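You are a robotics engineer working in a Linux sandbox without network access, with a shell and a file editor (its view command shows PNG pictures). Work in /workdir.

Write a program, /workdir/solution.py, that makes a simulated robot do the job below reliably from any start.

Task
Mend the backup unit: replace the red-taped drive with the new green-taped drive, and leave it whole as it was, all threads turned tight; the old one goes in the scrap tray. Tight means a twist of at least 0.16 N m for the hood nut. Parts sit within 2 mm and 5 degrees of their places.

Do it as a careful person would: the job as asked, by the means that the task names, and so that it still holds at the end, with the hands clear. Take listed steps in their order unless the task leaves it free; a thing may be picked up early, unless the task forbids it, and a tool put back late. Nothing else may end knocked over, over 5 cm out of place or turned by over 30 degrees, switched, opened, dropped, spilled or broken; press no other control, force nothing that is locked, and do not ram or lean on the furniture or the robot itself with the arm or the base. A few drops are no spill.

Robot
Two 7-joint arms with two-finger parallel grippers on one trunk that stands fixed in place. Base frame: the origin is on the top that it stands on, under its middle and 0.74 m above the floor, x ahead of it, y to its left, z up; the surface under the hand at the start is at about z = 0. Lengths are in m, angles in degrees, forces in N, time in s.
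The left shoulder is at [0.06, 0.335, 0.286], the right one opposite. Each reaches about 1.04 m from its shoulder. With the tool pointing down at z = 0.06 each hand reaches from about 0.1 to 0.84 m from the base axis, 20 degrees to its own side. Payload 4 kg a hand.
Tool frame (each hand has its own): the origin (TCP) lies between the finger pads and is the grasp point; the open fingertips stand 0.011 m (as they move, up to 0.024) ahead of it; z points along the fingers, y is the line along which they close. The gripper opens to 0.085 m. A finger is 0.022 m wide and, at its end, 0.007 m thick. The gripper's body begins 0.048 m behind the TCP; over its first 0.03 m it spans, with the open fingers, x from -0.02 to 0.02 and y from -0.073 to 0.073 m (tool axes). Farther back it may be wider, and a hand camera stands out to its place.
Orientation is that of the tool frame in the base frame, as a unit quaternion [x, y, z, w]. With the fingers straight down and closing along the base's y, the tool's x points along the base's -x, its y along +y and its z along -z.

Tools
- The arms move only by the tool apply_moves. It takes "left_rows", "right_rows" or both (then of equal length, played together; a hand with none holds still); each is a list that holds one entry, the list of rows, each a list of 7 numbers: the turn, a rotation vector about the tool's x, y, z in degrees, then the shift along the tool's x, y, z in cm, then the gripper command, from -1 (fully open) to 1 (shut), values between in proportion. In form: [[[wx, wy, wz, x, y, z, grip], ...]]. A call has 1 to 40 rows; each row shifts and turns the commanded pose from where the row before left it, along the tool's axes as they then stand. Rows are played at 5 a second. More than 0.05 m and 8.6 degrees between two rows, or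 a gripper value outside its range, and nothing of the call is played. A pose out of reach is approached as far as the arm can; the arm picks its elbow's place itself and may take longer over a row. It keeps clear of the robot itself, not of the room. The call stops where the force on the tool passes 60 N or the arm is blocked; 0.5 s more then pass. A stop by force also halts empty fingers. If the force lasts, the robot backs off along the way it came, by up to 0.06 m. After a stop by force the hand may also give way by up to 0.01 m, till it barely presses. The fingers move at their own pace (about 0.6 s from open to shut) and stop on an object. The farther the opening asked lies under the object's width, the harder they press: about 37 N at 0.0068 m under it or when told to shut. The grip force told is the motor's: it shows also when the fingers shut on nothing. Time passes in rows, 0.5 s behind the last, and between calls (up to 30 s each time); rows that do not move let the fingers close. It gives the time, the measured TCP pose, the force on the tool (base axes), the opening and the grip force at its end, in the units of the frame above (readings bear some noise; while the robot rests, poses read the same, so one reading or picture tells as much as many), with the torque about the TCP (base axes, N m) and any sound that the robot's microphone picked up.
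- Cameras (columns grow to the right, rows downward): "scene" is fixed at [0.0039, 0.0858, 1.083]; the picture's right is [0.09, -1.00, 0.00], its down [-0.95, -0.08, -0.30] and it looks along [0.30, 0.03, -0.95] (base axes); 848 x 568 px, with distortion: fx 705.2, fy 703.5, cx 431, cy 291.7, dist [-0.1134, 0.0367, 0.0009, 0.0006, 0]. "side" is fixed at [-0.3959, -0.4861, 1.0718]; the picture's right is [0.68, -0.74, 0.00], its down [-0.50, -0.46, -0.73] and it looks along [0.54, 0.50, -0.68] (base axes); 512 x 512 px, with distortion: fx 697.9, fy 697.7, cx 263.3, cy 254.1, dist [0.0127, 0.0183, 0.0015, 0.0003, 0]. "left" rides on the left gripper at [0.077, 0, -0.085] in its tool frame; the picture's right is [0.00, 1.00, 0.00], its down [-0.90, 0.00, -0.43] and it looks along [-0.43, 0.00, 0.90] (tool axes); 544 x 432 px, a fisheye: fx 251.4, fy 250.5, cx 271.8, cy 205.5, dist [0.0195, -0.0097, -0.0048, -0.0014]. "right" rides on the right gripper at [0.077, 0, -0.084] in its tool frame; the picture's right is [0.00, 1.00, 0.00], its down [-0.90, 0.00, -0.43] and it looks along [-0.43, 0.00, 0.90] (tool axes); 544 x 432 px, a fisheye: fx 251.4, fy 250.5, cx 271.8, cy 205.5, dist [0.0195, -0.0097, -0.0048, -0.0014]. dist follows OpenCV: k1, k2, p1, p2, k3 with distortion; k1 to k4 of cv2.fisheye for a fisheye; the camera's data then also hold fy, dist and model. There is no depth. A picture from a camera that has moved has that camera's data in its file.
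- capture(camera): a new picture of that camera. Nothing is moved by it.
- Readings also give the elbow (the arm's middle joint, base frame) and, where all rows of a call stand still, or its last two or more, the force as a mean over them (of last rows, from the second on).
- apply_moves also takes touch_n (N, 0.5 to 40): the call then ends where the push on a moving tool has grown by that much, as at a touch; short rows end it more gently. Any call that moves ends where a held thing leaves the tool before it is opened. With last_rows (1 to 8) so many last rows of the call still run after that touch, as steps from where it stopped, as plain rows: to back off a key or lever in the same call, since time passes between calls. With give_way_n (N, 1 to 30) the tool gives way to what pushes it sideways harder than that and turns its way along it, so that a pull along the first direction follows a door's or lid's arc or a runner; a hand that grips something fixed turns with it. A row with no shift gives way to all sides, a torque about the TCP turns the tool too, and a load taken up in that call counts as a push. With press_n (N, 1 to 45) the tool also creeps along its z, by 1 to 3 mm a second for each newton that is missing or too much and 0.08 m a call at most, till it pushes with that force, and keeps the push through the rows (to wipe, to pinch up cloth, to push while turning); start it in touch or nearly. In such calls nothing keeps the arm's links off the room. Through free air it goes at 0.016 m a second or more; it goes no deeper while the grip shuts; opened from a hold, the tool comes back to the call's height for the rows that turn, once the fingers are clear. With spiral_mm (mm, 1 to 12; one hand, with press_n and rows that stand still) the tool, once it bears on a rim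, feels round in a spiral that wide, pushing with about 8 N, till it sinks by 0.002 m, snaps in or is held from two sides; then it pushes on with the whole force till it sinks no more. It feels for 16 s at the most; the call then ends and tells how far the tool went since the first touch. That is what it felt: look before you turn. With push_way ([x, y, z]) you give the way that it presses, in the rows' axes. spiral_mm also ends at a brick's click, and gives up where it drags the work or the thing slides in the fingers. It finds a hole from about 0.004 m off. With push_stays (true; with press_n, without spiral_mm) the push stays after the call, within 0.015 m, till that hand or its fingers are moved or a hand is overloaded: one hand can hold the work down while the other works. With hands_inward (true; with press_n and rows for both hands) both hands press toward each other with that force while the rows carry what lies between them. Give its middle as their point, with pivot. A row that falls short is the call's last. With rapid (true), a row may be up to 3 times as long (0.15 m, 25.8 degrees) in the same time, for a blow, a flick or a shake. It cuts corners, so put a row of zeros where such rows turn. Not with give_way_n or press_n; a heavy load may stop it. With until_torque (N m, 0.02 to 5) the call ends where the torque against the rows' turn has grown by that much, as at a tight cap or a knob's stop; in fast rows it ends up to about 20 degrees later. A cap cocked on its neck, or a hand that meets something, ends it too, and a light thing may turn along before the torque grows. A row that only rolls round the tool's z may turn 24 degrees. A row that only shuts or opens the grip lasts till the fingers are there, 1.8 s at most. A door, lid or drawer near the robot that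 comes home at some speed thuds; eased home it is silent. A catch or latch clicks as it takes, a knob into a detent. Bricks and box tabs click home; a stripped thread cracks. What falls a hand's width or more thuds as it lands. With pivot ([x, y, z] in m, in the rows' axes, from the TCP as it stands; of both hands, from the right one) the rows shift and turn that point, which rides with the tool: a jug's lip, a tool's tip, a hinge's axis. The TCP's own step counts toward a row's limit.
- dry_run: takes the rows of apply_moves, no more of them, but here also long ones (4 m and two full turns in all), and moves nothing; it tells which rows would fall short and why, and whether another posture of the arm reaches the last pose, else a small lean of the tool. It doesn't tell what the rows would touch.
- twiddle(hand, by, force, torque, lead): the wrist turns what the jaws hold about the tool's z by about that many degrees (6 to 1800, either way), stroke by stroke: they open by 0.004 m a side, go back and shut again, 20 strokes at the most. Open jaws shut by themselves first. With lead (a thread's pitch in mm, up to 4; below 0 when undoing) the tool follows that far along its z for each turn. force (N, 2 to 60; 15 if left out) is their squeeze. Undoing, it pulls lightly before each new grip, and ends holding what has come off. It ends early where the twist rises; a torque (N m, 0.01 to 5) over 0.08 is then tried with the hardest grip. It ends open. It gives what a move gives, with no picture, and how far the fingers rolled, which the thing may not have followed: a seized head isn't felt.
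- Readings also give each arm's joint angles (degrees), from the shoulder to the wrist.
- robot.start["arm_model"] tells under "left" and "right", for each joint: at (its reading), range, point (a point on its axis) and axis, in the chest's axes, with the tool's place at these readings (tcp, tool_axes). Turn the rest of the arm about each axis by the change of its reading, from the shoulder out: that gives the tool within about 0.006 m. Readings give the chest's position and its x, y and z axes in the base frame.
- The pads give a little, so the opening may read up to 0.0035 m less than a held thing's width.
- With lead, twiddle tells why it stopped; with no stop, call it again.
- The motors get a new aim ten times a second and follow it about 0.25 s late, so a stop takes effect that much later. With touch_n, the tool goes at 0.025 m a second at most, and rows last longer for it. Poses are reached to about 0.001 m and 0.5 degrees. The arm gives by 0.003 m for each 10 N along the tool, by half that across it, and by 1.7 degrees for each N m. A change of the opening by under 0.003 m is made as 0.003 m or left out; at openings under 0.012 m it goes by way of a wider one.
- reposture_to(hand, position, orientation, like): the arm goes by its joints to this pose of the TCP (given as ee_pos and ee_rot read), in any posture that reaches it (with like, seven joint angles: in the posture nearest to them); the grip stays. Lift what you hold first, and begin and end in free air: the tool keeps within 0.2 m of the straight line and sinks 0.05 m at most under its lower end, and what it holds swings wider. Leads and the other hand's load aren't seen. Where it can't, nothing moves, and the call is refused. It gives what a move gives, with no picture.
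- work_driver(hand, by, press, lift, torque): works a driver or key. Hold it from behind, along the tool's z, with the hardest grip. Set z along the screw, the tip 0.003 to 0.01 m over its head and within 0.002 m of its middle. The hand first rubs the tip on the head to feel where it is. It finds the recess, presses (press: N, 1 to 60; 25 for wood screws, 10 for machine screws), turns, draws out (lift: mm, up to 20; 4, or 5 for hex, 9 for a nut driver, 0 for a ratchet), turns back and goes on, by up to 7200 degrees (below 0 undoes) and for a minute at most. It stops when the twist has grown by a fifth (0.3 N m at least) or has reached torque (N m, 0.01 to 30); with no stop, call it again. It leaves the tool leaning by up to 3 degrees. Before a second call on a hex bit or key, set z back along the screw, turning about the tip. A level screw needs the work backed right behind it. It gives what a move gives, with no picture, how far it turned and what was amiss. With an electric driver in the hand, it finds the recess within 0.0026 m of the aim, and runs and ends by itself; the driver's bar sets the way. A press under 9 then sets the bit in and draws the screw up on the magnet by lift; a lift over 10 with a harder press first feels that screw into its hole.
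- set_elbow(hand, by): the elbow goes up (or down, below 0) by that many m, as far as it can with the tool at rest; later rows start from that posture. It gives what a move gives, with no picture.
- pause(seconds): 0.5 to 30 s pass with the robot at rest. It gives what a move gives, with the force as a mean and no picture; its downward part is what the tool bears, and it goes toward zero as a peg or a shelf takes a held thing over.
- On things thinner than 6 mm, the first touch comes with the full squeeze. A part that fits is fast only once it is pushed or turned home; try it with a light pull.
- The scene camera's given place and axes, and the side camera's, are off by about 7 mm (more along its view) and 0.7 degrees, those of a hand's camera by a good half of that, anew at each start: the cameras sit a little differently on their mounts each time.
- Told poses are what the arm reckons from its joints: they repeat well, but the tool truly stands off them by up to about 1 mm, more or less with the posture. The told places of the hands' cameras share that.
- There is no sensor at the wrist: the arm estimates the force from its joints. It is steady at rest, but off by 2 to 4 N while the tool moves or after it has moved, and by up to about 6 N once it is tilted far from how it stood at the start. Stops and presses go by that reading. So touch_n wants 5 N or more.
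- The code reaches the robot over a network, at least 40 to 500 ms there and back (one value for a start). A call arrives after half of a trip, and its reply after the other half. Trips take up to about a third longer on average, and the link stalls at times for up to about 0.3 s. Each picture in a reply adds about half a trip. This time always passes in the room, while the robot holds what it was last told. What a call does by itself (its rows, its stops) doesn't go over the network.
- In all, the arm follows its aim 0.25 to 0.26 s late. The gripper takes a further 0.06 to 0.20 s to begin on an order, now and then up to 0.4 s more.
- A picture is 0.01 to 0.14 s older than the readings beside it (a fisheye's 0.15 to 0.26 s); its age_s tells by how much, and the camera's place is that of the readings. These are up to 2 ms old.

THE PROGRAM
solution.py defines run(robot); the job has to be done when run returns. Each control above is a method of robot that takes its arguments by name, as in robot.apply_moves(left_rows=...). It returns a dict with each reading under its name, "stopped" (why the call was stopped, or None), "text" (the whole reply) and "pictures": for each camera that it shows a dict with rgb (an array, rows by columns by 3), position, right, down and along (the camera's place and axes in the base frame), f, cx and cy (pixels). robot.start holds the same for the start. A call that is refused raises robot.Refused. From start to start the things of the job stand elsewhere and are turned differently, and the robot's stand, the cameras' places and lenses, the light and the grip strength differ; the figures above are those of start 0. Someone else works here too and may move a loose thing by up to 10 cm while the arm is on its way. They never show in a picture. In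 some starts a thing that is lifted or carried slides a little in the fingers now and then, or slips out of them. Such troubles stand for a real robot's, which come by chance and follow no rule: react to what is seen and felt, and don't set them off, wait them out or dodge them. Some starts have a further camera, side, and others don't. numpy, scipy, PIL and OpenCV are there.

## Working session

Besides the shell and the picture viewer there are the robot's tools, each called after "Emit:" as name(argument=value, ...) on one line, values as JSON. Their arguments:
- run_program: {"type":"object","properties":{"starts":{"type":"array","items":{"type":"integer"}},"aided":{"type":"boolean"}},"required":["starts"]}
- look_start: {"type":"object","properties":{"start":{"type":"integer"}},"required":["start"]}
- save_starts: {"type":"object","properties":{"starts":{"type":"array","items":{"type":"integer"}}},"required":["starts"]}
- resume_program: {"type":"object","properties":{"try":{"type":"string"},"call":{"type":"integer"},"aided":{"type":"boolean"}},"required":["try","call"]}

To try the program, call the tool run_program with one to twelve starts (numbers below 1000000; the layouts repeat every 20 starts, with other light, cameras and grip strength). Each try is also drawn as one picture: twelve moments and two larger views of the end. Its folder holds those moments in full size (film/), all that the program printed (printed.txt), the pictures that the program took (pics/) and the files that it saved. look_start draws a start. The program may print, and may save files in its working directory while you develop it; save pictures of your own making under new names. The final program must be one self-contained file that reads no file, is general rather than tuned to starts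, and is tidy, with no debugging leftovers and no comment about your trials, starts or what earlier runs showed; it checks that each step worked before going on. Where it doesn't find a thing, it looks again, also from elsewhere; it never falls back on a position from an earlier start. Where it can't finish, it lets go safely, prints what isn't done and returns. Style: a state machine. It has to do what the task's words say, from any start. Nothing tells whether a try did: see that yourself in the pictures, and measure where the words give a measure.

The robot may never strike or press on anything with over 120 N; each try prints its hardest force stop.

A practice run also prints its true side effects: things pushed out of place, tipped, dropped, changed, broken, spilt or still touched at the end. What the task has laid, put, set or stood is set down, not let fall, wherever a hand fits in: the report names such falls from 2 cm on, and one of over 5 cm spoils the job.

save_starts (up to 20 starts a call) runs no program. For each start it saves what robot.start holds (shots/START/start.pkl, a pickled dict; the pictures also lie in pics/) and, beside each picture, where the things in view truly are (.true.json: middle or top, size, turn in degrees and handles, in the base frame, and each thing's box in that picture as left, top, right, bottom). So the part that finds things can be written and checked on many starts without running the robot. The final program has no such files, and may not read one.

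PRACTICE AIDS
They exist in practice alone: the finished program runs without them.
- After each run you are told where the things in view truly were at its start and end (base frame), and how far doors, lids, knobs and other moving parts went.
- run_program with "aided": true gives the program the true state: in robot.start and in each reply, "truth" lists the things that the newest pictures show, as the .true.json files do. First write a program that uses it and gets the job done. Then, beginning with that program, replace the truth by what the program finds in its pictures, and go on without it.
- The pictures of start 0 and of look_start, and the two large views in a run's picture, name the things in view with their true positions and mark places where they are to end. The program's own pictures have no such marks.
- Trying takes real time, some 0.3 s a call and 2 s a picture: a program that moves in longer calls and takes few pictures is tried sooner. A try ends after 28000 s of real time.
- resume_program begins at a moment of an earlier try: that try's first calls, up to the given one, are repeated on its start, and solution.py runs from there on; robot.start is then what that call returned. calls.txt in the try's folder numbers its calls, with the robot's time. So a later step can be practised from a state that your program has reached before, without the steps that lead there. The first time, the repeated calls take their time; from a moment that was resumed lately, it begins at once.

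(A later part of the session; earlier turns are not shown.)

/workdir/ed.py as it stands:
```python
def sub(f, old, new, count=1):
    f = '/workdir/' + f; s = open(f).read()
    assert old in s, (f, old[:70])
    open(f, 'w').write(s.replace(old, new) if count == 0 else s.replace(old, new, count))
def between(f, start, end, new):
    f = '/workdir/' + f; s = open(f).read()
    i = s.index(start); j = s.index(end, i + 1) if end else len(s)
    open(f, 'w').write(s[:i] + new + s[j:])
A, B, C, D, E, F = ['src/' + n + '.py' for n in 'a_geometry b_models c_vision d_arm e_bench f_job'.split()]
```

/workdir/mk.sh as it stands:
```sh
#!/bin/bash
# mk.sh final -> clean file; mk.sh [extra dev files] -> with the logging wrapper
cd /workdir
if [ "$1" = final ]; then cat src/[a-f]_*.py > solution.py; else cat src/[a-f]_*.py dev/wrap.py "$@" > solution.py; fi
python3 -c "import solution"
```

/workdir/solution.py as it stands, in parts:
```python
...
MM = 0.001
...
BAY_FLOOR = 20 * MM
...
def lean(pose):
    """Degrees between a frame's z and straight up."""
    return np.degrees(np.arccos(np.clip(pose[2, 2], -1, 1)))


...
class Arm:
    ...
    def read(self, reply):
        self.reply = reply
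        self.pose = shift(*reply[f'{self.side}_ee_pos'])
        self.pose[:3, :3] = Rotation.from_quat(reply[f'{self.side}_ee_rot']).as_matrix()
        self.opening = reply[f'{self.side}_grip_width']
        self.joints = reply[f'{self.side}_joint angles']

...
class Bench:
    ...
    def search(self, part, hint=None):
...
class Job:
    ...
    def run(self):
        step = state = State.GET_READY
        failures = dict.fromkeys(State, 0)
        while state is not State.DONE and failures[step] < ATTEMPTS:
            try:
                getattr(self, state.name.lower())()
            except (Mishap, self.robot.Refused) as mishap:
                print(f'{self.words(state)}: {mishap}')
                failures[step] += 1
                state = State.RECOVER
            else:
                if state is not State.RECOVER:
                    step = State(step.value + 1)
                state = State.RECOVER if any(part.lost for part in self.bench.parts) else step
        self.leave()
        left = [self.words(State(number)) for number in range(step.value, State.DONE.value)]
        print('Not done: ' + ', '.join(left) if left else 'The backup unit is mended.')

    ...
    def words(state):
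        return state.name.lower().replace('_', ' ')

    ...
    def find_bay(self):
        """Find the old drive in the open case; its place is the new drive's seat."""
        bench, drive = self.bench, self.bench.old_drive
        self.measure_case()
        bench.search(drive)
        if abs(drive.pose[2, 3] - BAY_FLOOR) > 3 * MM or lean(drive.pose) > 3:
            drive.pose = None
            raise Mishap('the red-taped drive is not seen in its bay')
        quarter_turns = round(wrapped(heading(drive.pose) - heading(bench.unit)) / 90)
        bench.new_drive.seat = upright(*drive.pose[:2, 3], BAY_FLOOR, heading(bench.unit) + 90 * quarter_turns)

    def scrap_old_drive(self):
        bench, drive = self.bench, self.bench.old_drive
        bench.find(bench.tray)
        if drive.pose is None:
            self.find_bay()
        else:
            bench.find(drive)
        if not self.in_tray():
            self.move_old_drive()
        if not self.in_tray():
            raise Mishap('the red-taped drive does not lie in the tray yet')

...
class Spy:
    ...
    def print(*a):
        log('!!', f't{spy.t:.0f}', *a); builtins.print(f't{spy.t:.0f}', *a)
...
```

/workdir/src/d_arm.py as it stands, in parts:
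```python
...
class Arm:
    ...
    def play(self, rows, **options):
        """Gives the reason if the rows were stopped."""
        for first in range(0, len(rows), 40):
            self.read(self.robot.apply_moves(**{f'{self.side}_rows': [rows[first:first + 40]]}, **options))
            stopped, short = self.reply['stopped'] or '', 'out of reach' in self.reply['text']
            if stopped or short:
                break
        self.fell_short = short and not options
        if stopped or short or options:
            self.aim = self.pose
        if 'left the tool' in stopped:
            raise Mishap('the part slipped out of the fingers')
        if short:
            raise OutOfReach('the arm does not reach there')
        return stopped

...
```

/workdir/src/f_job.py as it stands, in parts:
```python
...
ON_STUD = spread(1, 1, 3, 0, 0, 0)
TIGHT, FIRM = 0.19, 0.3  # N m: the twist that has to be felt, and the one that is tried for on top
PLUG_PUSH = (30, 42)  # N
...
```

Emit:
run_program(starts=[140,141,142,143,144,145,146,147,148,149,150,151])

```text
start 140: the program ran to its end; ended at 1543 s after 465 calls; force stops 0; side effects: none; picture: runs/034_start140/film.png
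truly, at the start (base frame, m): black hood middle [0.29, 0.15, 0.123], turned -90.0 degrees; green-taped drive middle [0.325, 0.0, 0.058], turned -90.0 degrees; hood nut middle [0.29, 0.216, 0.141], turned -90.0 degrees; hood nut middle [0.29, 0.084, 0.141], turned -90.0 degrees; scrap top [0.325, -0.135, 0.012], turned -90.0 degrees; backup unit case middle [0.29, 0.15, 0.077], turned -90.0 degrees; scrap tray middle [0.325, -0.135, 0.026], turned -90.0 degrees; teal work board middle [0.345, 0.15, 0.019], turned -90.0 degrees; rumpled work t-shirt middle [0.592, -0.057, 0.044], its own corners (two of the hem, then the upper outer ends) [[0.498, -0.065, 0.003], [0.602, -0.039, 0.002], [0.511, -0.186, 0.012], [0.523, 0.002, 0.001]], the middle of its top edge [0.702, -0.089, 0.005], 12% lying open; drive leaflet middle [0.624, 0.362, 0.133], turned -93.0 degrees
truly, at the end (base frame, m): black hood middle [0.29, 0.15, 0.123], turned -90.0 degrees; green-taped drive middle [0.29, 0.135, 0.07], turned -90.0 degrees; hood nut middle [0.29, 0.216, 0.141], turned -128.0 degrees; hood nut middle [0.29, 0.084, 0.141], turned 126.0 degrees; red-taped drive middle [0.325, -0.144, 0.017], turned 68.0 degrees; scrap top [0.325, -0.135, 0.012], turned -90.0 degrees; scrap tray middle [0.325, -0.135, 0.026], turned -90.0 degrees; rumpled work t-shirt middle [0.592, -0.057, 0.044], its own corners (two of the hem, then the upper outer ends) [[0.498, -0.065, 0.003], [0.602, -0.039, 0.002], [0.511, -0.186, 0.012], [0.523, 0.002, 0.001]], the middle of its top edge [0.702, -0.089, 0.005], 12% lying open; backup unit case middle [0.29, 0.15, 0.077], turned -90.0 degrees; folded work t-shirt middle [0.394, -0.439, 0.029], turned -89.0 degrees; folded work t-shirt middle [0.411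, -0.434, 0.009], turned -91.0 degrees; teal work board middle [0.345, 0.15, 0.019], turned -90.0 degrees
t751 scrap old drive: the part slipped out of the fingers
t1543 The backup unit is mended.

start 141: the program ran to its end; ended at 1496 s after 451 calls; force stops 0; side effects: none; picture: runs/034_start141/film.png
truly, at the start (base frame, m): black hood middle [0.29, 0.2, 0.123], turned -90.0 degrees; green-taped drive middle [0.325, 0.05, 0.058], turned -90.0 degrees; hood nut middle [0.29, 0.266, 0.141], turned -90.0 degrees; hood nut middle [0.29, 0.134, 0.141], turned -90.0 degrees; scrap top [0.325, -0.085, 0.012], turned -90.0 degrees; drive leaflet middle [0.6, 0.445, 0.133], turned -89.0 degrees; rumpled work t-shirt middle [0.592, -0.007, 0.044], its own corners (two of the hem, then the upper outer ends) [[0.498, -0.015, 0.003], [0.602, 0.011, 0.002], [0.511, -0.136, 0.012], [0.523, 0.052, 0.001]], the middle of its top edge [0.702, -0.039, 0.005], 12% lying open; backup unit case middle [0.29, 0.2, 0.077], turned -90.0 degrees; teal work board middle [0.345, 0.2, 0.019], turned -90.0 degrees; scrap tray middle [0.325, -0.085, 0.026], turned -90.0 degrees
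truly, at the end (base frame, m): black hood middle [0.29, 0.2, 0.123], turned -90.0 degrees; green-taped drive middle [0.29, 0.185, 0.07], turned -90.0 degrees; hood nut middle [0.29, 0.266, 0.141], turned -140.0 degrees; hood nut middle [0.29, 0.134, 0.141], turned 117.0 degrees; red-taped drive middle [0.326, -0.095, 0.017], turned 70.0 degrees; scrap top [0.325, -0.085, 0.012], turned -90.0 degrees; scrap tray middle [0.325, -0.085, 0.026], turned -90.0 degrees; rumpled work t-shirt middle [0.592, -0.007, 0.044], its own corners (two of the hem, then the upper outer ends) [[0.498, -0.015, 0.003], [0.602, 0.011, 0.002], [0.511, -0.136, 0.012], [0.523, 0.052, 0.001]], the middle of its top edge [0.702, -0.039, 0.005], 12% lying open; backup unit case middle [0.29, 0.2, 0.077], turned -90.0 degrees; folded work t-shirt middle [0.394, -0.389, 0.029], turned -89.0 degrees; folded work t-shirt middle [0.411, -0.384, 0.009], turned -91.0 degrees; teal work board middle [0.345, 0.2, 0.019], turned -90.0 degrees
t1496 The backup unit is mended.

start 142: the program ran to its end; ended at 1529 s after 460 calls; force stops 0; side effects: none; picture: runs/034_start142/film.png
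truly, at the start (base frame, m): black hood middle [0.29, 0.1, 0.123], turned -90.0 degrees; green-taped drive middle [0.325, -0.05, 0.058], turned -90.0 degrees; hood nut middle [0.29, 0.166, 0.141], turned -90.0 degrees; hood nut middle [0.29, 0.034, 0.141], turned -90.0 degrees; scrap top [0.325, -0.185, 0.012], turned -90.0 degrees; drive leaflet middle [0.616, 0.284, 0.133], turned -95.0 degrees; scrap tray middle [0.325, -0.185, 0.026], turned -90.0 degrees; backup unit case middle [0.29, 0.1, 0.077], turned -90.0 degrees; rumpled work t-shirt middle [0.592, -0.107, 0.044], its own corners (two of the hem, then the upper outer ends) [[0.498, -0.115, 0.003], [0.602, -0.089, 0.002], [0.511, -0.236, 0.012], [0.523, -0.048, 0.001]], the middle of its top edge [0.702, -0.139, 0.005], 12% lying open; teal work board middle [0.345, 0.1, 0.019], turned -90.0 degrees
truly, at the end (base frame, m): black hood middle [0.289, 0.099, 0.123], turned -90.0 degrees; green-taped drive middle [0.289, 0.085, 0.07], turned -90.0 degrees; hood nut middle [0.29, 0.166, 0.141], turned -126.0 degrees; hood nut middle [0.289, 0.034, 0.141], turned -131.0 degrees; red-taped drive middle [0.325, -0.196, 0.017], turned 68.0 degrees; scrap top [0.325, -0.185, 0.012], turned -90.0 degrees; scrap tray middle [0.325, -0.185, 0.026], turned -90.0 degrees; rumpled work t-shirt middle [0.592, -0.107, 0.044], its own corners (two of the hem, then the upper outer ends) [[0.498, -0.115, 0.003], [0.602, -0.089, 0.002], [0.511, -0.236, 0.012], [0.523, -0.048, 0.001]], the middle of its top edge [0.702, -0.139, 0.005], 12% lying open; backup unit case middle [0.29, 0.1, 0.077], turned -90.0 degrees; folded work t-shirt middle [0.394, -0.489, 0.029], turned -89.0 degrees; folded work t-shirt middle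 [0.411, -0.484, 0.009], turned -91.0 degrees; teal work board middle [0.345, 0.1, 0.019], turned -90.0 degrees
t1225 fit right nut: the right hood nut has been moved
t1529 The backup unit is mended.

start 143: the program ran to its end; ended at 1453 s after 459 calls; force stops 0; side effects: none; picture: runs/034_start143/film.png
truly, at the start (base frame, m): black hood middle [0.29, 0.1, 0.123], turned -90.0 degrees; green-taped drive middle [0.325, -0.05, 0.058], turned -90.0 degrees; hood nut middle [0.29, 0.166, 0.141], turned -90.0 degrees; hood nut middle [0.29, 0.034, 0.141], turned -90.0 degrees; scrap top [0.325, -0.185, 0.012], turned -90.0 degrees; drive leaflet middle [0.61, 0.269, 0.133], turned -90.0 degrees; backup unit case middle [0.29, 0.1, 0.077], turned -90.0 degrees; teal work board middle [0.345, 0.1, 0.019], turned -90.0 degrees; scrap tray middle [0.325, -0.185, 0.026], turned -90.0 degrees; rumpled work t-shirt middle [0.592, -0.107, 0.044], its own corners (two of the hem, then the upper outer ends) [[0.498, -0.115, 0.003], [0.602, -0.089, 0.002], [0.511, -0.236, 0.012], [0.523, -0.048, 0.001]], the middle of its top edge [0.702, -0.139, 0.005], 12% lying open
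truly, at the end (base frame, m): black hood middle [0.289, 0.1, 0.123], turned -90.0 degrees; green-taped drive middle [0.29, 0.085, 0.07], turned -90.0 degrees; hood nut middle [0.29, 0.166, 0.141], turned -117.0 degrees; hood nut middle [0.29, 0.034, 0.141], turned -135.0 degrees; red-taped drive middle [0.326, -0.194, 0.017], turned 69.0 degrees; scrap top [0.325, -0.185, 0.012], turned -90.0 degrees; scrap tray middle [0.325, -0.185, 0.026], turned -90.0 degrees; rumpled work t-shirt middle [0.592, -0.107, 0.044], its own corners (two of the hem, then the upper outer ends) [[0.498, -0.115, 0.003], [0.602, -0.089, 0.002], [0.511, -0.236, 0.012], [0.523, -0.048, 0.001]], the middle of its top edge [0.702, -0.139, 0.005], 12% lying open; backup unit case middle [0.29, 0.1, 0.077], turned -90.0 degrees; folded work t-shirt middle [0.394, -0.489, 0.029], turned -89.0 degrees; folded work t-shirt middle [0.411, -0.484, 0.009], turned -91.0 degrees; teal work board middle [0.345, 0.1, 0.019], turned -90.0 degrees
t1453 The backup unit is mended.

start 144: the program ran to its end; ended at 1509 s after 466 calls; force stops 0; side effects: none; picture: runs/034_start144/film.png
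truly, at the start (base frame, m): black hood middle [0.29, 0.1, 0.123], turned -90.0 degrees; green-taped drive middle [0.325, -0.05, 0.058], turned -90.0 degrees; hood nut middle [0.29, 0.166, 0.141], turned -90.0 degrees; hood nut middle [0.29, 0.034, 0.141], turned -90.0 degrees; scrap top [0.325, -0.185, 0.012], turned -90.0 degrees; rumpled work t-shirt middle [0.592, -0.107, 0.044], its own corners (two of the hem, then the upper outer ends) [[0.498, -0.115, 0.003], [0.602, -0.089, 0.002], [0.511, -0.236, 0.012], [0.523, -0.048, 0.001]], the middle of its top edge [0.702, -0.139, 0.005], 12% lying open; drive leaflet middle [0.613, 0.261, 0.133], turned -87.0 degrees; backup unit case middle [0.29, 0.1, 0.077], turned -90.0 degrees; scrap tray middle [0.325, -0.185, 0.026], turned -90.0 degrees; teal work board middle [0.345, 0.1, 0.019], turned -90.0 degrees
truly, at the end (base frame, m): black hood middle [0.29, 0.101, 0.123], turned -90.0 degrees; green-taped drive middle [0.29, 0.085, 0.07], turned -90.0 degrees; hood nut middle [0.29, 0.166, 0.141], turned -130.0 degrees; hood nut middle [0.29, 0.034, 0.141], turned -130.0 degrees; red-taped drive middle [0.325, -0.196, 0.017], turned 68.0 degrees; scrap top [0.325, -0.185, 0.012], turned -90.0 degrees; scrap tray middle [0.325, -0.185, 0.026], turned -90.0 degrees; rumpled work t-shirt middle [0.592, -0.107, 0.044], its own corners (two of the hem, then the upper outer ends) [[0.498, -0.115, 0.003], [0.602, -0.089, 0.002], [0.511, -0.236, 0.012], [0.523, -0.048, 0.001]], the middle of its top edge [0.702, -0.139, 0.005], 12% lying open; backup unit case middle [0.29, 0.1, 0.077], turned -90.0 degrees; folded work t-shirt middle [0.394, -0.489, 0.029], turned -89.0 degrees; folded work t-shirt middle [0.411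, -0.484, 0.009], turned -91.0 degrees; teal work board middle [0.345, 0.1, 0.019], turned -90.0 degrees
t891 fit hood: the hood has been moved
t1509 The backup unit is mended.

start 145: the program ran to its end; ended at 1531 s after 440 calls; force stops 0; side effects: none; picture: runs/034_start145/film.png
truly, at the start (base frame, m): black hood middle [0.29, 0.1, 0.123], turned -90.0 degrees; green-taped drive middle [0.325, -0.05, 0.058], turned -90.0 degrees; hood nut middle [0.29, 0.166, 0.141], turned -90.0 degrees; hood nut middle [0.29, 0.034, 0.141], turned -90.0 degrees; scrap top [0.325, -0.185, 0.012], turned -90.0 degrees; scrap tray middle [0.325, -0.185, 0.026], turned -90.0 degrees; backup unit case middle [0.29, 0.1, 0.077], turned -90.0 degrees; teal work board middle [0.345, 0.1, 0.019], turned -90.0 degrees; rumpled work t-shirt middle [0.592, -0.107, 0.044], its own corners (two of the hem, then the upper outer ends) [[0.498, -0.115, 0.003], [0.602, -0.089, 0.002], [0.511, -0.236, 0.012], [0.523, -0.048, 0.001]], the middle of its top edge [0.702, -0.139, 0.005], 12% lying open; drive leaflet middle [0.605, 0.217, 0.133], turned -92.0 degrees
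truly, at the end (base frame, m): black hood middle [0.289, 0.1, 0.123], turned -90.0 degrees; green-taped drive middle [0.29, 0.085, 0.07], turned -90.0 degrees; hood nut middle [0.29, 0.166, 0.141], turned -121.0 degrees; hood nut middle [0.29, 0.034, 0.141], turned -123.0 degrees; red-taped drive middle [0.324, -0.191, 0.017], turned 67.0 degrees; scrap top [0.325, -0.185, 0.012], turned -90.0 degrees; scrap tray middle [0.325, -0.185, 0.026], turned -90.0 degrees; rumpled work t-shirt middle [0.592, -0.107, 0.044], its own corners (two of the hem, then the upper outer ends) [[0.498, -0.115, 0.003], [0.602, -0.089, 0.002], [0.511, -0.236, 0.012], [0.523, -0.048, 0.001]], the middle of its top edge [0.702, -0.139, 0.005], 12% lying open; backup unit case middle [0.29, 0.1, 0.077], turned -90.0 degrees; folded work t-shirt middle [0.394, -0.489, 0.029], turned -89.0 degrees; teal work board middle [0.345, 0.1, 0.019], turned -90.0 degrees; folded work t-shirt middle [0.411, -0.484, 0.009], turned -91.0 degrees
t1531 The backup unit is mended.

start 146: the program ran to its end; ended at 1464 s after 455 calls; force stops 0; side effects: none; picture: runs/034_start146/film.png
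truly, at the start (base frame, m): black hood middle [0.24, 0.15, 0.123], turned -90.0 degrees; green-taped drive middle [0.275, 0.0, 0.058], turned -90.0 degrees; hood nut middle [0.24, 0.216, 0.141], turned -90.0 degrees; hood nut middle [0.24, 0.084, 0.141], turned -90.0 degrees; scrap top [0.275, -0.135, 0.012], turned -90.0 degrees; backup unit case middle [0.24, 0.15, 0.077], turned -90.0 degrees; rumpled work t-shirt middle [0.542, -0.057, 0.044], its own corners (two of the hem, then the upper outer ends) [[0.448, -0.065, 0.003], [0.552, -0.039, 0.002], [0.461, -0.186, 0.012], [0.473, 0.002, 0.001]], the middle of its top edge [0.652, -0.089, 0.005], 12% lying open; teal work board middle [0.295, 0.15, 0.019], turned -90.0 degrees; drive leaflet middle [0.565, 0.335, 0.133], turned -94.0 degrees; scrap tray middle [0.275, -0.135, 0.026], turned -90.0 degrees
truly, at the end (base frame, m): black hood middle [0.24, 0.15, 0.123], turned -90.0 degrees; green-taped drive middle [0.24, 0.135, 0.07], turned -90.0 degrees; hood nut middle [0.24, 0.216, 0.141], turned -124.0 degrees; hood nut middle [0.24, 0.084, 0.141], turned 114.0 degrees; red-taped drive middle [0.274, -0.129, 0.017], turned 115.0 degrees; scrap top [0.275, -0.135, 0.012], turned -90.0 degrees; scrap tray middle [0.275, -0.135, 0.026], turned -90.0 degrees; rumpled work t-shirt middle [0.542, -0.057, 0.044], its own corners (two of the hem, then the upper outer ends) [[0.448, -0.065, 0.003], [0.552, -0.039, 0.002], [0.461, -0.186, 0.012], [0.473, 0.002, 0.001]], the middle of its top edge [0.652, -0.089, 0.005], 12% lying open; backup unit case middle [0.24, 0.15, 0.077], turned -90.0 degrees; teal work board middle [0.295, 0.15, 0.019], turned -90.0 degrees; folded work t-shirt middle [0.344, -0.439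, 0.029], turned -89.0 degrees; folded work t-shirt middle [0.361, -0.434, 0.009], turned -91.0 degrees
t1464 The backup unit is mended.

start 147: the program ran to its end; ended at 1587 s after 448 calls; force stops 0; side effects: none; picture: runs/034_start147/film.png
truly, at the start (base frame, m): black hood middle [0.29, 0.0, 0.123], turned -90.0 degrees; green-taped drive middle [0.325, -0.15, 0.058], turned -90.0 degrees; hood nut middle [0.29, 0.066, 0.141], turned -90.0 degrees; hood nut middle [0.29, -0.066, 0.141], turned -90.0 degrees; scrap top [0.325, -0.285, 0.012], turned -90.0 degrees; drive leaflet middle [0.627, 0.183, 0.133], turned -90.0 degrees; backup unit case middle [0.29, 0.0, 0.077], turned -90.0 degrees; scrap tray middle [0.325, -0.285, 0.026], turned -90.0 degrees; teal work board middle [0.345, 0.0, 0.019], turned -90.0 degrees; rumpled work t-shirt middle [0.592, -0.207, 0.044], its own corners (two of the hem, then the upper outer ends) [[0.498, -0.215, 0.003], [0.602, -0.189, 0.002], [0.511, -0.336, 0.012], [0.523, -0.148, 0.001]], the middle of its top edge [0.702, -0.239, 0.005], 12% lying open
truly, at the end (base frame, m): black hood middle [0.29, 0.001, 0.123], turned -90.0 degrees; green-taped drive middle [0.29, -0.015, 0.07], turned -90.0 degrees; hood nut middle [0.29, 0.066, 0.141], turned -124.0 degrees; hood nut middle [0.29, -0.066, 0.141], turned -135.0 degrees; red-taped drive middle [0.324, -0.296, 0.017], turned 68.0 degrees; scrap top [0.325, -0.285, 0.012], turned -90.0 degrees; scrap tray middle [0.325, -0.285, 0.026], turned -90.0 degrees; rumpled work t-shirt middle [0.592, -0.207, 0.044], its own corners (two of the hem, then the upper outer ends) [[0.498, -0.215, 0.003], [0.602, -0.189, 0.002],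 [0.511, -0.336, 0.012], [0.523, -0.148, 0.001]], the middle of its top edge [0.702, -0.239, 0.005], 12% lying open; backup unit case middle [0.29, 0.0, 0.077], turned -90.0 degrees; folded work t-shirt middle [0.394, -0.589, 0.029], turned -89.0 degrees; folded work t-shirt middle [0.411, -0.584, 0.009], turned -91.0 degrees; teal work board middle [0.345, 0.0, 0.019], turned -90.0 degrees
t1587 The backup unit is mended.

start 148: the program ran to its end; ended at 1486 s after 437 calls; force stops 0; side effects: none; picture: runs/034_start148/film.png
truly, at the start (base frame, m): black hood middle [0.29, 0.1, 0.123], turned -90.0 degrees; green-taped drive middle [0.325, -0.05, 0.058], turned -90.0 degrees; hood nut middle [0.29, 0.166, 0.141], turned -90.0 degrees; hood nut middle [0.29, 0.034, 0.141], turned -90.0 degrees; scrap top [0.325, -0.185, 0.012], turned -90.0 degrees; drive leaflet middle [0.601, 0.315, 0.133], turned -91.0 degrees; backup unit case middle [0.29, 0.1, 0.077], turned -90.0 degrees; scrap tray middle [0.325, -0.185, 0.026], turned -90.0 degrees; teal work board middle [0.345, 0.1, 0.019], turned -90.0 degrees; rumpled work t-shirt middle [0.592, -0.107, 0.044], its own corners (two of the hem, then the upper outer ends) [[0.498, -0.115, 0.003], [0.602, -0.089, 0.002], [0.511, -0.236, 0.012], [0.523, -0.048, 0.001]], the middle of its top edge [0.702, -0.139, 0.005], 12% lying open
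truly, at the end (base frame, m): black hood middle [0.289, 0.1, 0.123], turned -90.0 degrees; green-taped drive middle [0.29, 0.085, 0.07], turned -90.0 degrees; hood nut middle [0.29, 0.166, 0.141], turned -138.0 degrees; hood nut middle [0.29, 0.034, 0.141], turned -117.0 degrees; red-taped drive middle [0.326, -0.194, 0.017], turned 69.0 degrees; scrap top [0.325, -0.185, 0.012], turned -90.0 degrees; scrap tray middle [0.325, -0.185, 0.026], turned -90.0 degrees; rumpled work t-shirt middle [0.592, -0.107, 0.044], its own corners (two of the hem, then the upper outer ends) [[0.498, -0.115, 0.003], [0.602, -0.089, 0.002], [0.511, -0.236, 0.012], [0.523, -0.048, 0.001]], the middle of its top edge [0.702, -0.139, 0.005], 12% lying open; backup unit case middle [0.29, 0.1, 0.077], turned -90.0 degrees; folded work t-shirt middle [0.394, -0.489, 0.029], turned -89.0 degrees; folded work t-shirt middle [0.411, -0.484, 0.009], turned -91.0 degrees; teal work board middle [0.345, 0.1, 0.019], turned -90.0 degrees
t1486 The backup unit is mended.

start 149: the program ran to its end; ended at 1458 s after 444 calls; force stops 0; side effects: none; picture: runs/034_start149/film.png
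truly, at the start (base frame, m): black hood middle [0.29, 0.1, 0.123], turned -90.0 degrees; green-taped drive middle [0.325, -0.05, 0.058], turned -90.0 degrees; hood nut middle [0.29, 0.166, 0.141], turned -90.0 degrees; hood nut middle [0.29, 0.034, 0.141], turned -90.0 degrees; scrap top [0.325, -0.185, 0.012], turned -90.0 degrees; drive leaflet middle [0.632, 0.234, 0.133], turned -89.0 degrees; scrap tray middle [0.325, -0.185, 0.026], turned -90.0 degrees; backup unit case middle [0.29, 0.1, 0.077], turned -90.0 degrees; rumpled work t-shirt middle [0.592, -0.107, 0.044], its own corners (two of the hem, then the upper outer ends) [[0.498, -0.115, 0.003], [0.602, -0.089, 0.002], [0.511, -0.236, 0.012], [0.523, -0.048, 0.001]], the middle of its top edge [0.702, -0.139, 0.005], 12% lying open; teal work board middle [0.345, 0.1, 0.019], turned -90.0 degrees
truly, at the end (base frame, m): black hood middle [0.289, 0.1, 0.123], turned -90.0 degrees; green-taped drive middle [0.29, 0.085, 0.07], turned -90.0 degrees; hood nut middle [0.289, 0.166, 0.141], turned -120.0 degrees; hood nut middle [0.29, 0.034, 0.141], turned -123.0 degrees; red-taped drive middle [0.326, -0.195, 0.017], turned 69.0 degrees; scrap top [0.325, -0.185, 0.012], turned -90.0 degrees; scrap tray middle [0.325, -0.185, 0.026], turned -90.0 degrees; rumpled work t-shirt middle [0.592, -0.107, 0.044], its own corners (two of the hem, then the upper outer ends) [[0.498, -0.115, 0.003], [0.602, -0.089, 0.002], [0.511, -0.236, 0.012], [0.523, -0.048, 0.001]], the middle of its top edge [0.702, -0.139, 0.005], 12% lying open; backup unit case middle [0.29, 0.1, 0.077], turned -90.0 degrees; folded work t-shirt middle [0.394, -0.489, 0.029], turned -89.0 degrees; folded work t-shirt middle [0.411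, -0.484, 0.009], turned -91.0 degrees; teal work board middle [0.345, 0.1, 0.019], turned -90.0 degrees
t1458 The backup unit is mended.

start 150: the program ran to its end; ended at 1440 s after 448 calls; force stops 0; side effects: none; picture: runs/034_start150/film.png
truly, at the start (base frame, m): black hood middle [0.29, 0.1, 0.123], turned -90.0 degrees; green-taped drive middle [0.325, -0.05, 0.058], turned -90.0 degrees; hood nut middle [0.29, 0.166, 0.141], turned -90.0 degrees; hood nut middle [0.29, 0.034, 0.141], turned -90.0 degrees; scrap top [0.325, -0.185, 0.012], turned -90.0 degrees; drive leaflet middle [0.623, 0.215, 0.133], turned -86.0 degrees; backup unit case middle [0.29, 0.1, 0.077], turned -90.0 degrees; teal work board middle [0.345, 0.1, 0.019], turned -90.0 degrees; scrap tray middle [0.325, -0.185, 0.026], turned -90.0 degrees; rumpled work t-shirt middle [0.592, -0.107, 0.044], its own corners (two of the hem, then the upper outer ends) [[0.498, -0.115, 0.003], [0.602, -0.089, 0.002], [0.511, -0.236, 0.012], [0.523, -0.048, 0.001]], the middle of its top edge [0.702, -0.139, 0.005], 12% lying open
truly, at the end (base frame, m): black hood middle [0.29, 0.099, 0.123], turned -90.0 degrees; green-taped drive middle [0.29, 0.084, 0.07], turned -90.0 degrees; hood nut middle [0.29, 0.165, 0.141], turned -122.0 degrees; hood nut middle [0.29, 0.033, 0.141], turned -124.0 degrees; red-taped drive middle [0.325, -0.194, 0.017], turned 68.0 degrees; scrap top [0.325, -0.185, 0.012], turned -90.0 degrees; scrap tray middle [0.325, -0.185, 0.026], turned -90.0 degrees; rumpled work t-shirt middle [0.592, -0.107, 0.044], its own corners (two of the hem, then the upper outer ends) [[0.498, -0.115, 0.003], [0.602, -0.089, 0.002], [0.511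, -0.236, 0.012], [0.523, -0.048, 0.001]], the middle of its top edge [0.702, -0.139, 0.005], 12% lying open; backup unit case middle [0.29, 0.099, 0.077], turned -90.0 degrees; folded work t-shirt middle [0.394, -0.489, 0.029], turned -89.0 degrees; folded work t-shirt middle [0.411, -0.484, 0.009], turned -91.0 degrees; teal work board middle [0.345, 0.1, 0.019], turned -90.0 degrees
t1440 The backup unit is mended.

start 151: the program ran to its end; ended at 1474 s after 465 calls; force stops 0; side effects: none; picture: runs/034_start151/film.png
truly, at the start (base frame, m): black hood middle [0.29, 0.1, 0.123], turned -90.0 degrees; green-taped drive middle [0.325, -0.05, 0.058], turned -90.0 degrees; hood nut middle [0.29, 0.166, 0.141], turned -90.0 degrees; hood nut middle [0.29, 0.034, 0.141], turned -90.0 degrees; scrap top [0.325, -0.185, 0.012], turned -90.0 degrees; rumpled work t-shirt middle [0.592, -0.107, 0.044], its own corners (two of the hem, then the upper outer ends) [[0.498, -0.115, 0.003], [0.602, -0.089, 0.002], [0.511, -0.236, 0.012], [0.523, -0.048, 0.001]], the middle of its top edge [0.702, -0.139, 0.005], 12% lying open; scrap tray middle [0.325, -0.185, 0.026], turned -90.0 degrees; backup unit case middle [0.29, 0.1, 0.077], turned -90.0 degrees; teal work board middle [0.345, 0.1, 0.019], turned -90.0 degrees
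truly, at the end (base frame, m): black hood middle [0.289, 0.099, 0.123], turned -90.0 degrees; green-taped drive middle [0.29, 0.085, 0.07], turned -90.0 degrees; hood nut middle [0.29, 0.166, 0.141], turned -118.0 degrees; hood nut middle [0.29, 0.034, 0.141], turned -144.0 degrees; red-taped drive middle [0.326, -0.195, 0.017], turned 69.0 degrees; scrap top [0.325, -0.185, 0.012], turned -90.0 degrees; scrap tray middle [0.325, -0.185, 0.026], turned -90.0 degrees; rumpled work t-shirt middle [0.592, -0.107, 0.044], its own corners (two of the hem, then the upper outer ends) [[0.498, -0.115, 0.003], [0.602, -0.089, 0.002], [0.511, -0.236, 0.012], [0.523, -0.048, 0.001]], the middle of its top edge [0.702, -0.139, 0.005], 12% lying open; backup unit case middle [0.29, 0.1, 0.077], turned -90.0 degrees; folded work t-shirt middle [0.394, -0.489, 0.029], turned -89.0 degrees; folded work t-shirt middle [0.411, -0.484, 0.009], turned -91.0 degrees; teal work board middle [0.345, 0.1, 0.019], turned -90.0 degrees
t1178 fit right nut: the right hood nut has been moved
t1474 The backup unit is mended.
```

```bash
cd /workdir && for s in $(seq 140 151); do echo -n "$s: "; grep -E "twidd" runs/034_start$s/log.txt | grep -E "'by': (45|90)" | sed -E "s/.*'by': ([0-9]+).*'torque': ([0-9.]+).*j7=-?[0-9]+ /\1@\2 /" | cut -c1-75 | tr '\n' ';' | sed -E 's/stopped: //g; s/the twist //g' | cut -c1-330; echo; done; grep -E "twidd" runs/034_start141/log.txt | tail -4 | cut -c1-520
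```

```text
140: 45@0.3 fingers rolled: 2.0 | at the wrist rose to the to;90@0.19 fingers rolled: 2.0 | at the wrist rose to the t;45@0.3 fingers rolled: 1.0 | at the wrist rose to the to;90@0.19 fingers rolled: 1.0 | at the wrist rose to the t;

141: 45@0.3 fingers rolled: 1.0 | at the wrist rose to the to;90@0.19 fingers rolled: 1.0 | at the wrist rose to the t;45@0.3 fingers rolled: 1.0 | at the wrist rose to the to;90@0.19 fingers rolled: 2.0 | at the wrist rose to the t;

142: 45@0.3 fingers rolled: 45.0;90@0.19 fingers rolled: 11.0 | at the wrist rose to the ;45@0.3 fingers rolled: 45.0;90@0.19 fingers rolled: 0.0 | at the wrist rose to the t;

143: 45@0.3 fingers rolled: 28.0 | at the wrist rose to the t;90@0.19 fingers rolled: 0.0 | at the wrist rose to the t;45@0.3 fingers rolled: 1.0 | at the wrist rose to the to;90@0.19 fingers rolled: 1.0 | at the wrist rose to the t;

144: 45@0.3 fingers rolled: 2.0 | at the wrist rose to the to;90@0.19 fingers rolled: 2.0 | at the wrist rose to the t;45@0.3 fingers rolled: 1.0 | at the wrist rose to the to;90@0.19 fingers rolled: 0.0 | at the wrist rose to the t;

145: 45@0.3 fingers rolled: 19.0 | at the wrist rose to the t;90@0.19 fingers rolled: 0.0 | at the wrist rose to the t;45@0.3 fingers rolled: 1.0 | at the wrist rose to the to;90@0.19 fingers rolled: 2.0 | at the wrist rose to the t;

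146: 45@0.3 fingers rolled: 2.0 | at the wrist rose to the to;90@0.19 fingers rolled: 1.0 | at the wrist rose to the t;45@0.3 fingers rolled: 2.0 | at the wrist rose to the to;90@0.19 fingers rolled: 0.0 | at the wrist rose to the t;

147: 45@0.3 fingers rolled: 1.0 | at the wrist rose to the to;90@0.19 fingers rolled: 0.0 | at the wrist rose to the t;45@0.3 fingers rolled: 1.0 | at the wrist rose to the to;90@0.19 fingers rolled: 0.0 | at the wrist rose to the t;

148: 45@0.3 fingers rolled: 1.0 | at the wrist rose to the to;90@0.19 fingers rolled: 1.0 | at the wrist rose to the t;45@0.3 fingers rolled: 22.0 | at the wrist rose to the t;90@0.19 fingers rolled: 2.0 | at the wrist rose to the t;

149: 45@0.3 fingers rolled: 45.0;90@0.19 fingers rolled: 2.0 | at the wrist rose to the t;45@0.3 fingers rolled: 1.0 | at the wrist rose to the to;90@0.19 fingers rolled: 11.0 | at the wrist rose to the ;

150: 45@0.3 fingers rolled: 2.0 | at the wrist rose to the to;90@0.19 fingers rolled: 1.0 | at the wrist rose to the t;45@0.3 fingers rolled: 1.0 | at the wrist rose to the to;90@0.19 fingers rolled: 2.0 | at the wrist rose to the t;

151: 45@0.3 fingers rolled: 28.0 | at the wrist rose to the t;90@0.19 fingers rolled: 1.0 | at the wrist rose to the t;45@0.3 fingers rolled: 1.0 | at the wrist rose to the to;90@0.19 fingers rolled: 1.0 | at the wrist rose to the t;

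    #422 t1418 twidd {'by': 720, 'force': 37, 'torque': 0.19, 'lead': 0.8} p=(290.1 133.0 159.0) w=32.0/0 F=(-1 3 -2) j7=-138 fingers rolled: 720.0
    #425 t1432 twidd {'by': 720, 'force': 37, 'torque': 0.19, 'lead': 0.8} p=(290.4 133.8 161.5) w=32.0/0 F=(-0 2 -1) j7=-162 fingers rolled: 21.0 | stopped: the twist at the wrist rose to the torque asked for
    #430 t1455 twidd {'by': 45, 'force': 37, 'torque': 0.3, 'lead': 0.8} p=(290.0 133.4 161.6) w=32.0/0 F=(1 3 -0) j7=-132 fingers rolled: 1.0 | stopped: the twist at the wrist rose to the torque asked for
    #435 t1470 twidd {'by': 90, 'force': 37, 'torque': 0.19, 'lead': 0.8} p=(290.0 133.4 161.5) w=32.0/0 F=(-0 4 -0) j7=-133 fingers rolled: 2.0 | stopped: the twist at the wrist rose to the torque asked for
```

View /workdir/runs/034_start140/film.png

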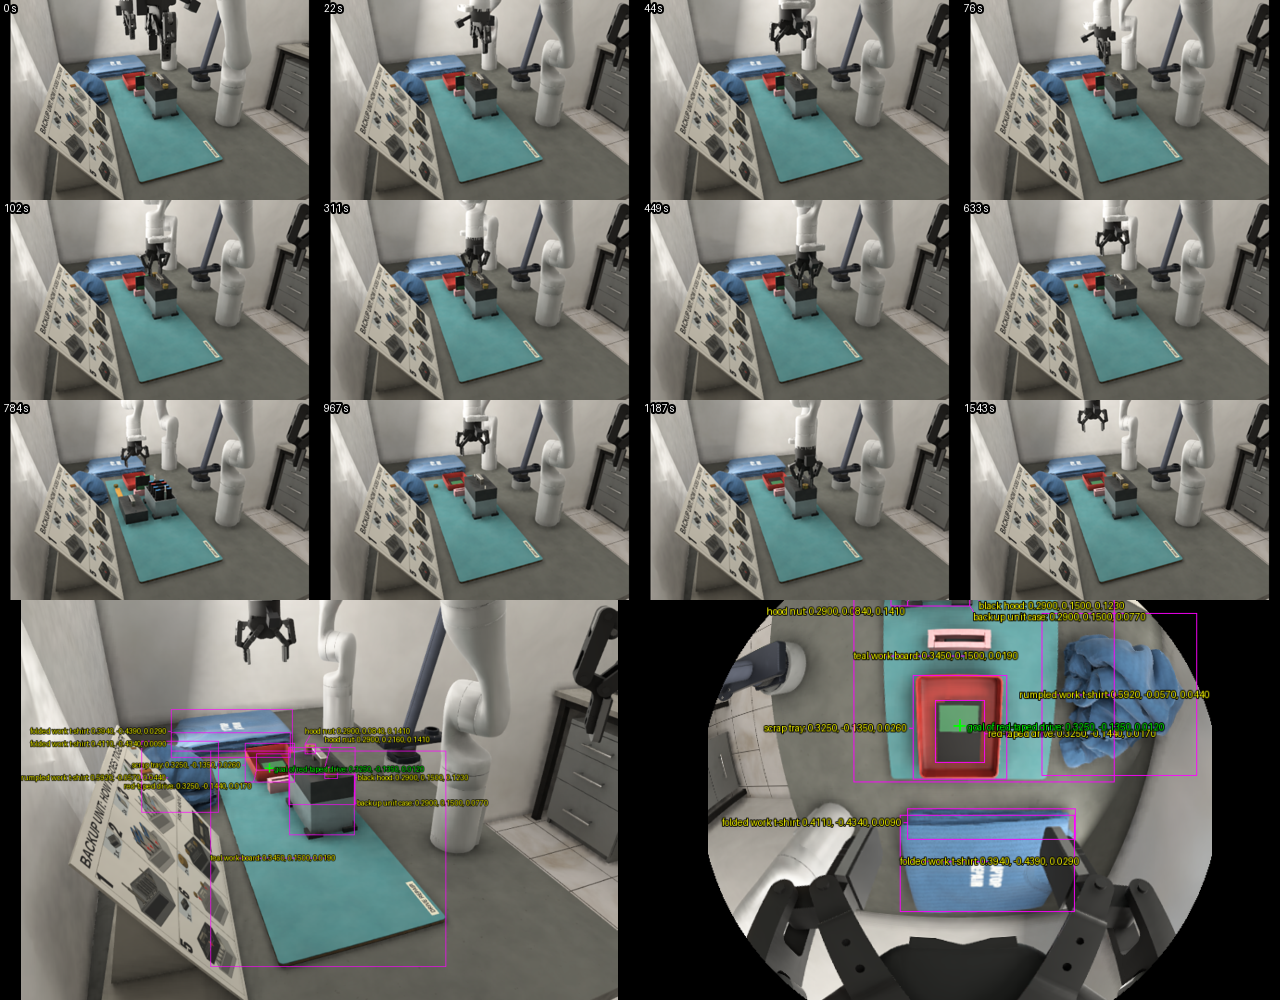

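```bash
cd /workdir && cp -r src src_034 && python3 - <<'EOF'
from ed import *
sub(F, '''        bench.search(drive)
        if abs(drive.pose[2, 3] - BAY_FLOOR) > 3 * MM or lean(drive.pose) > 3:
            drive.pose = None
''', '''        bench.search(drive, bench.unit[:3, 3])
        if abs(drive.pose[2, 3] - BAY_FLOOR) > 3 * MM or lean(drive.pose) > 3:
''')
sub(F, '''        if drive.pose is None:
            self.find_bay()
''', '''        if bench.new_drive.seat is None:
            self.find_bay()
''')
sub(F, '''            except (Mishap, self.robot.Refused) as mishap:
                print(f'{self.words(state)}: {mishap}')''', '''            except (Mishap, self.robot.Refused, np.linalg.LinAlgError) as mishap:
                print(f'{self.words(state)}: {mishap}')''')
import glob
for f in sorted(glob.glob('src/[a-f]_*.py')):
    s = open(f).read().strip('\n') + '\n'
    open(f, 'w').write(s if 'a_geo' in f else '\n\n' + s)
EOF
./mk.sh final && python3 - <<'EOF'
import re
s=open('/workdir/solution.py').read()
print(len(s.splitlines()), 'lines; triple blanks:', len(re.findall(r'\n\n\n\n', s)), 'trailing ws:', len(re.findall(r' \n', s)), 'long:', sum(len(l)>120 for l in s.splitlines()))
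print([l.strip()[-90:] for l in s.splitlines() if '#' in l])
print([l.strip() for l in s.splitlines() if re.search(r'\bopen\(|pickle|truth|print\(|time\.|import ', l)])
EOF
grep -n -i -E "trial|earlier|practi|debug|todo|robot\.start" solution.py | cut -c1-150; md5sum solution.py
```

```text
1962 lines; triple blanks: 0 trailing ws: 0 long: 0
['# ---------------------------------------------------------------- poses and boxes', '# ---------------------------------------------------------------- models of the parts', '# ---------------------------------------------------------------- vision', '# ---------------------------------------------------------------- the arm', 'NEAREST, FARTHEST = 0.26, 0.71  # of the wrist from the shoulder', 'STEEP = 118  # degrees from straight up', 'FAST, STEADY, GENTLE = 40 * MM, 5 * MM, 2.5 * MM  # per row', 'TOUCH = 7.0  # N', '----------------------------------------------------------- finding and handling the parts', 'AMPLE, SNUG = 10 * MM, 0.3 * MM  # room round the hand', '# ---- what is in the way', '# ---- looking', '# ---- planning', '# ---- handling', '# ---------------------------------------------------------------- the job', 'THREAD_PITCH = 0.8  # mm', 'RM = 0.19, 0.3  # N m: the twist that has to be felt, and the one that is tried for on top', 'PLUG_PUSH = (30, 42)  # N', "LOOKS = (  # camera swing, height, and how far the tool stands back from the unit's middle", '# ---- getting to know the place', '# ---- taking apart', '# ---- putting together', '# ---- after a mishap']
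['import itertools', 'from contextlib import suppress', 'from enum import Enum, auto', 'import cv2', 'import numpy as np', 'from scipy.optimize import least_squares', 'from scipy.spatial.transform import Rotation', "print(f'{self.words(state)}: {mishap}')", "print('Not done: ' + ', '.join(left) if left else 'The backup unit is mended.')", "print(f'leaving: {mishap}')"]
573:    poses = np.array([climb(lambda trials: outline_match(model, trials, views), pivot, start, width, tries=64)
686:    climbed = climb(lambda trials: evidence(model, trials, views)[0], pivot_of(model, guess, views), guess, width)
725:        trial_mount, trial_unit = poses(state)
727:            view.frame = view.carrier @ trial_mount
728:        return np.concatenate([view.project(placed(trial_unit, point))[0] - pixel
850:        self.read(robot.start)
853:        self.told_mount = inverse(self.pose) @ told_camera(robot.start['pictures'][side])
1605:        for name in {'scene', 'side'} & set(self.robot.start['pictures']):
a730d6d69513e14202b4c9319da4ce66  solution.py
```

```bash
cd /workdir && sed -i 's/lambda trials: \(.*\)model, trials, views)/lambda batch: \1model, batch, views)/; s/trial_mount/its_mount/g; s/trial_unit/its_unit/g' src/c_vision.py && ./mk.sh final && grep -n -i -E "trial|lambda batch" solution.py | cut -c1-140; md5sum solution.py
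```

```text
573:    poses = np.array([climb(lambda batch: outline_match(model, batch, views), pivot, start, width, tries=64)
686:    climbed = climb(lambda batch: evidence(model, batch, views)[0], pivot_of(model, guess, views), guess, width)
5ef7a6bff21a144f4b77286ad49a560f  solution.py
```

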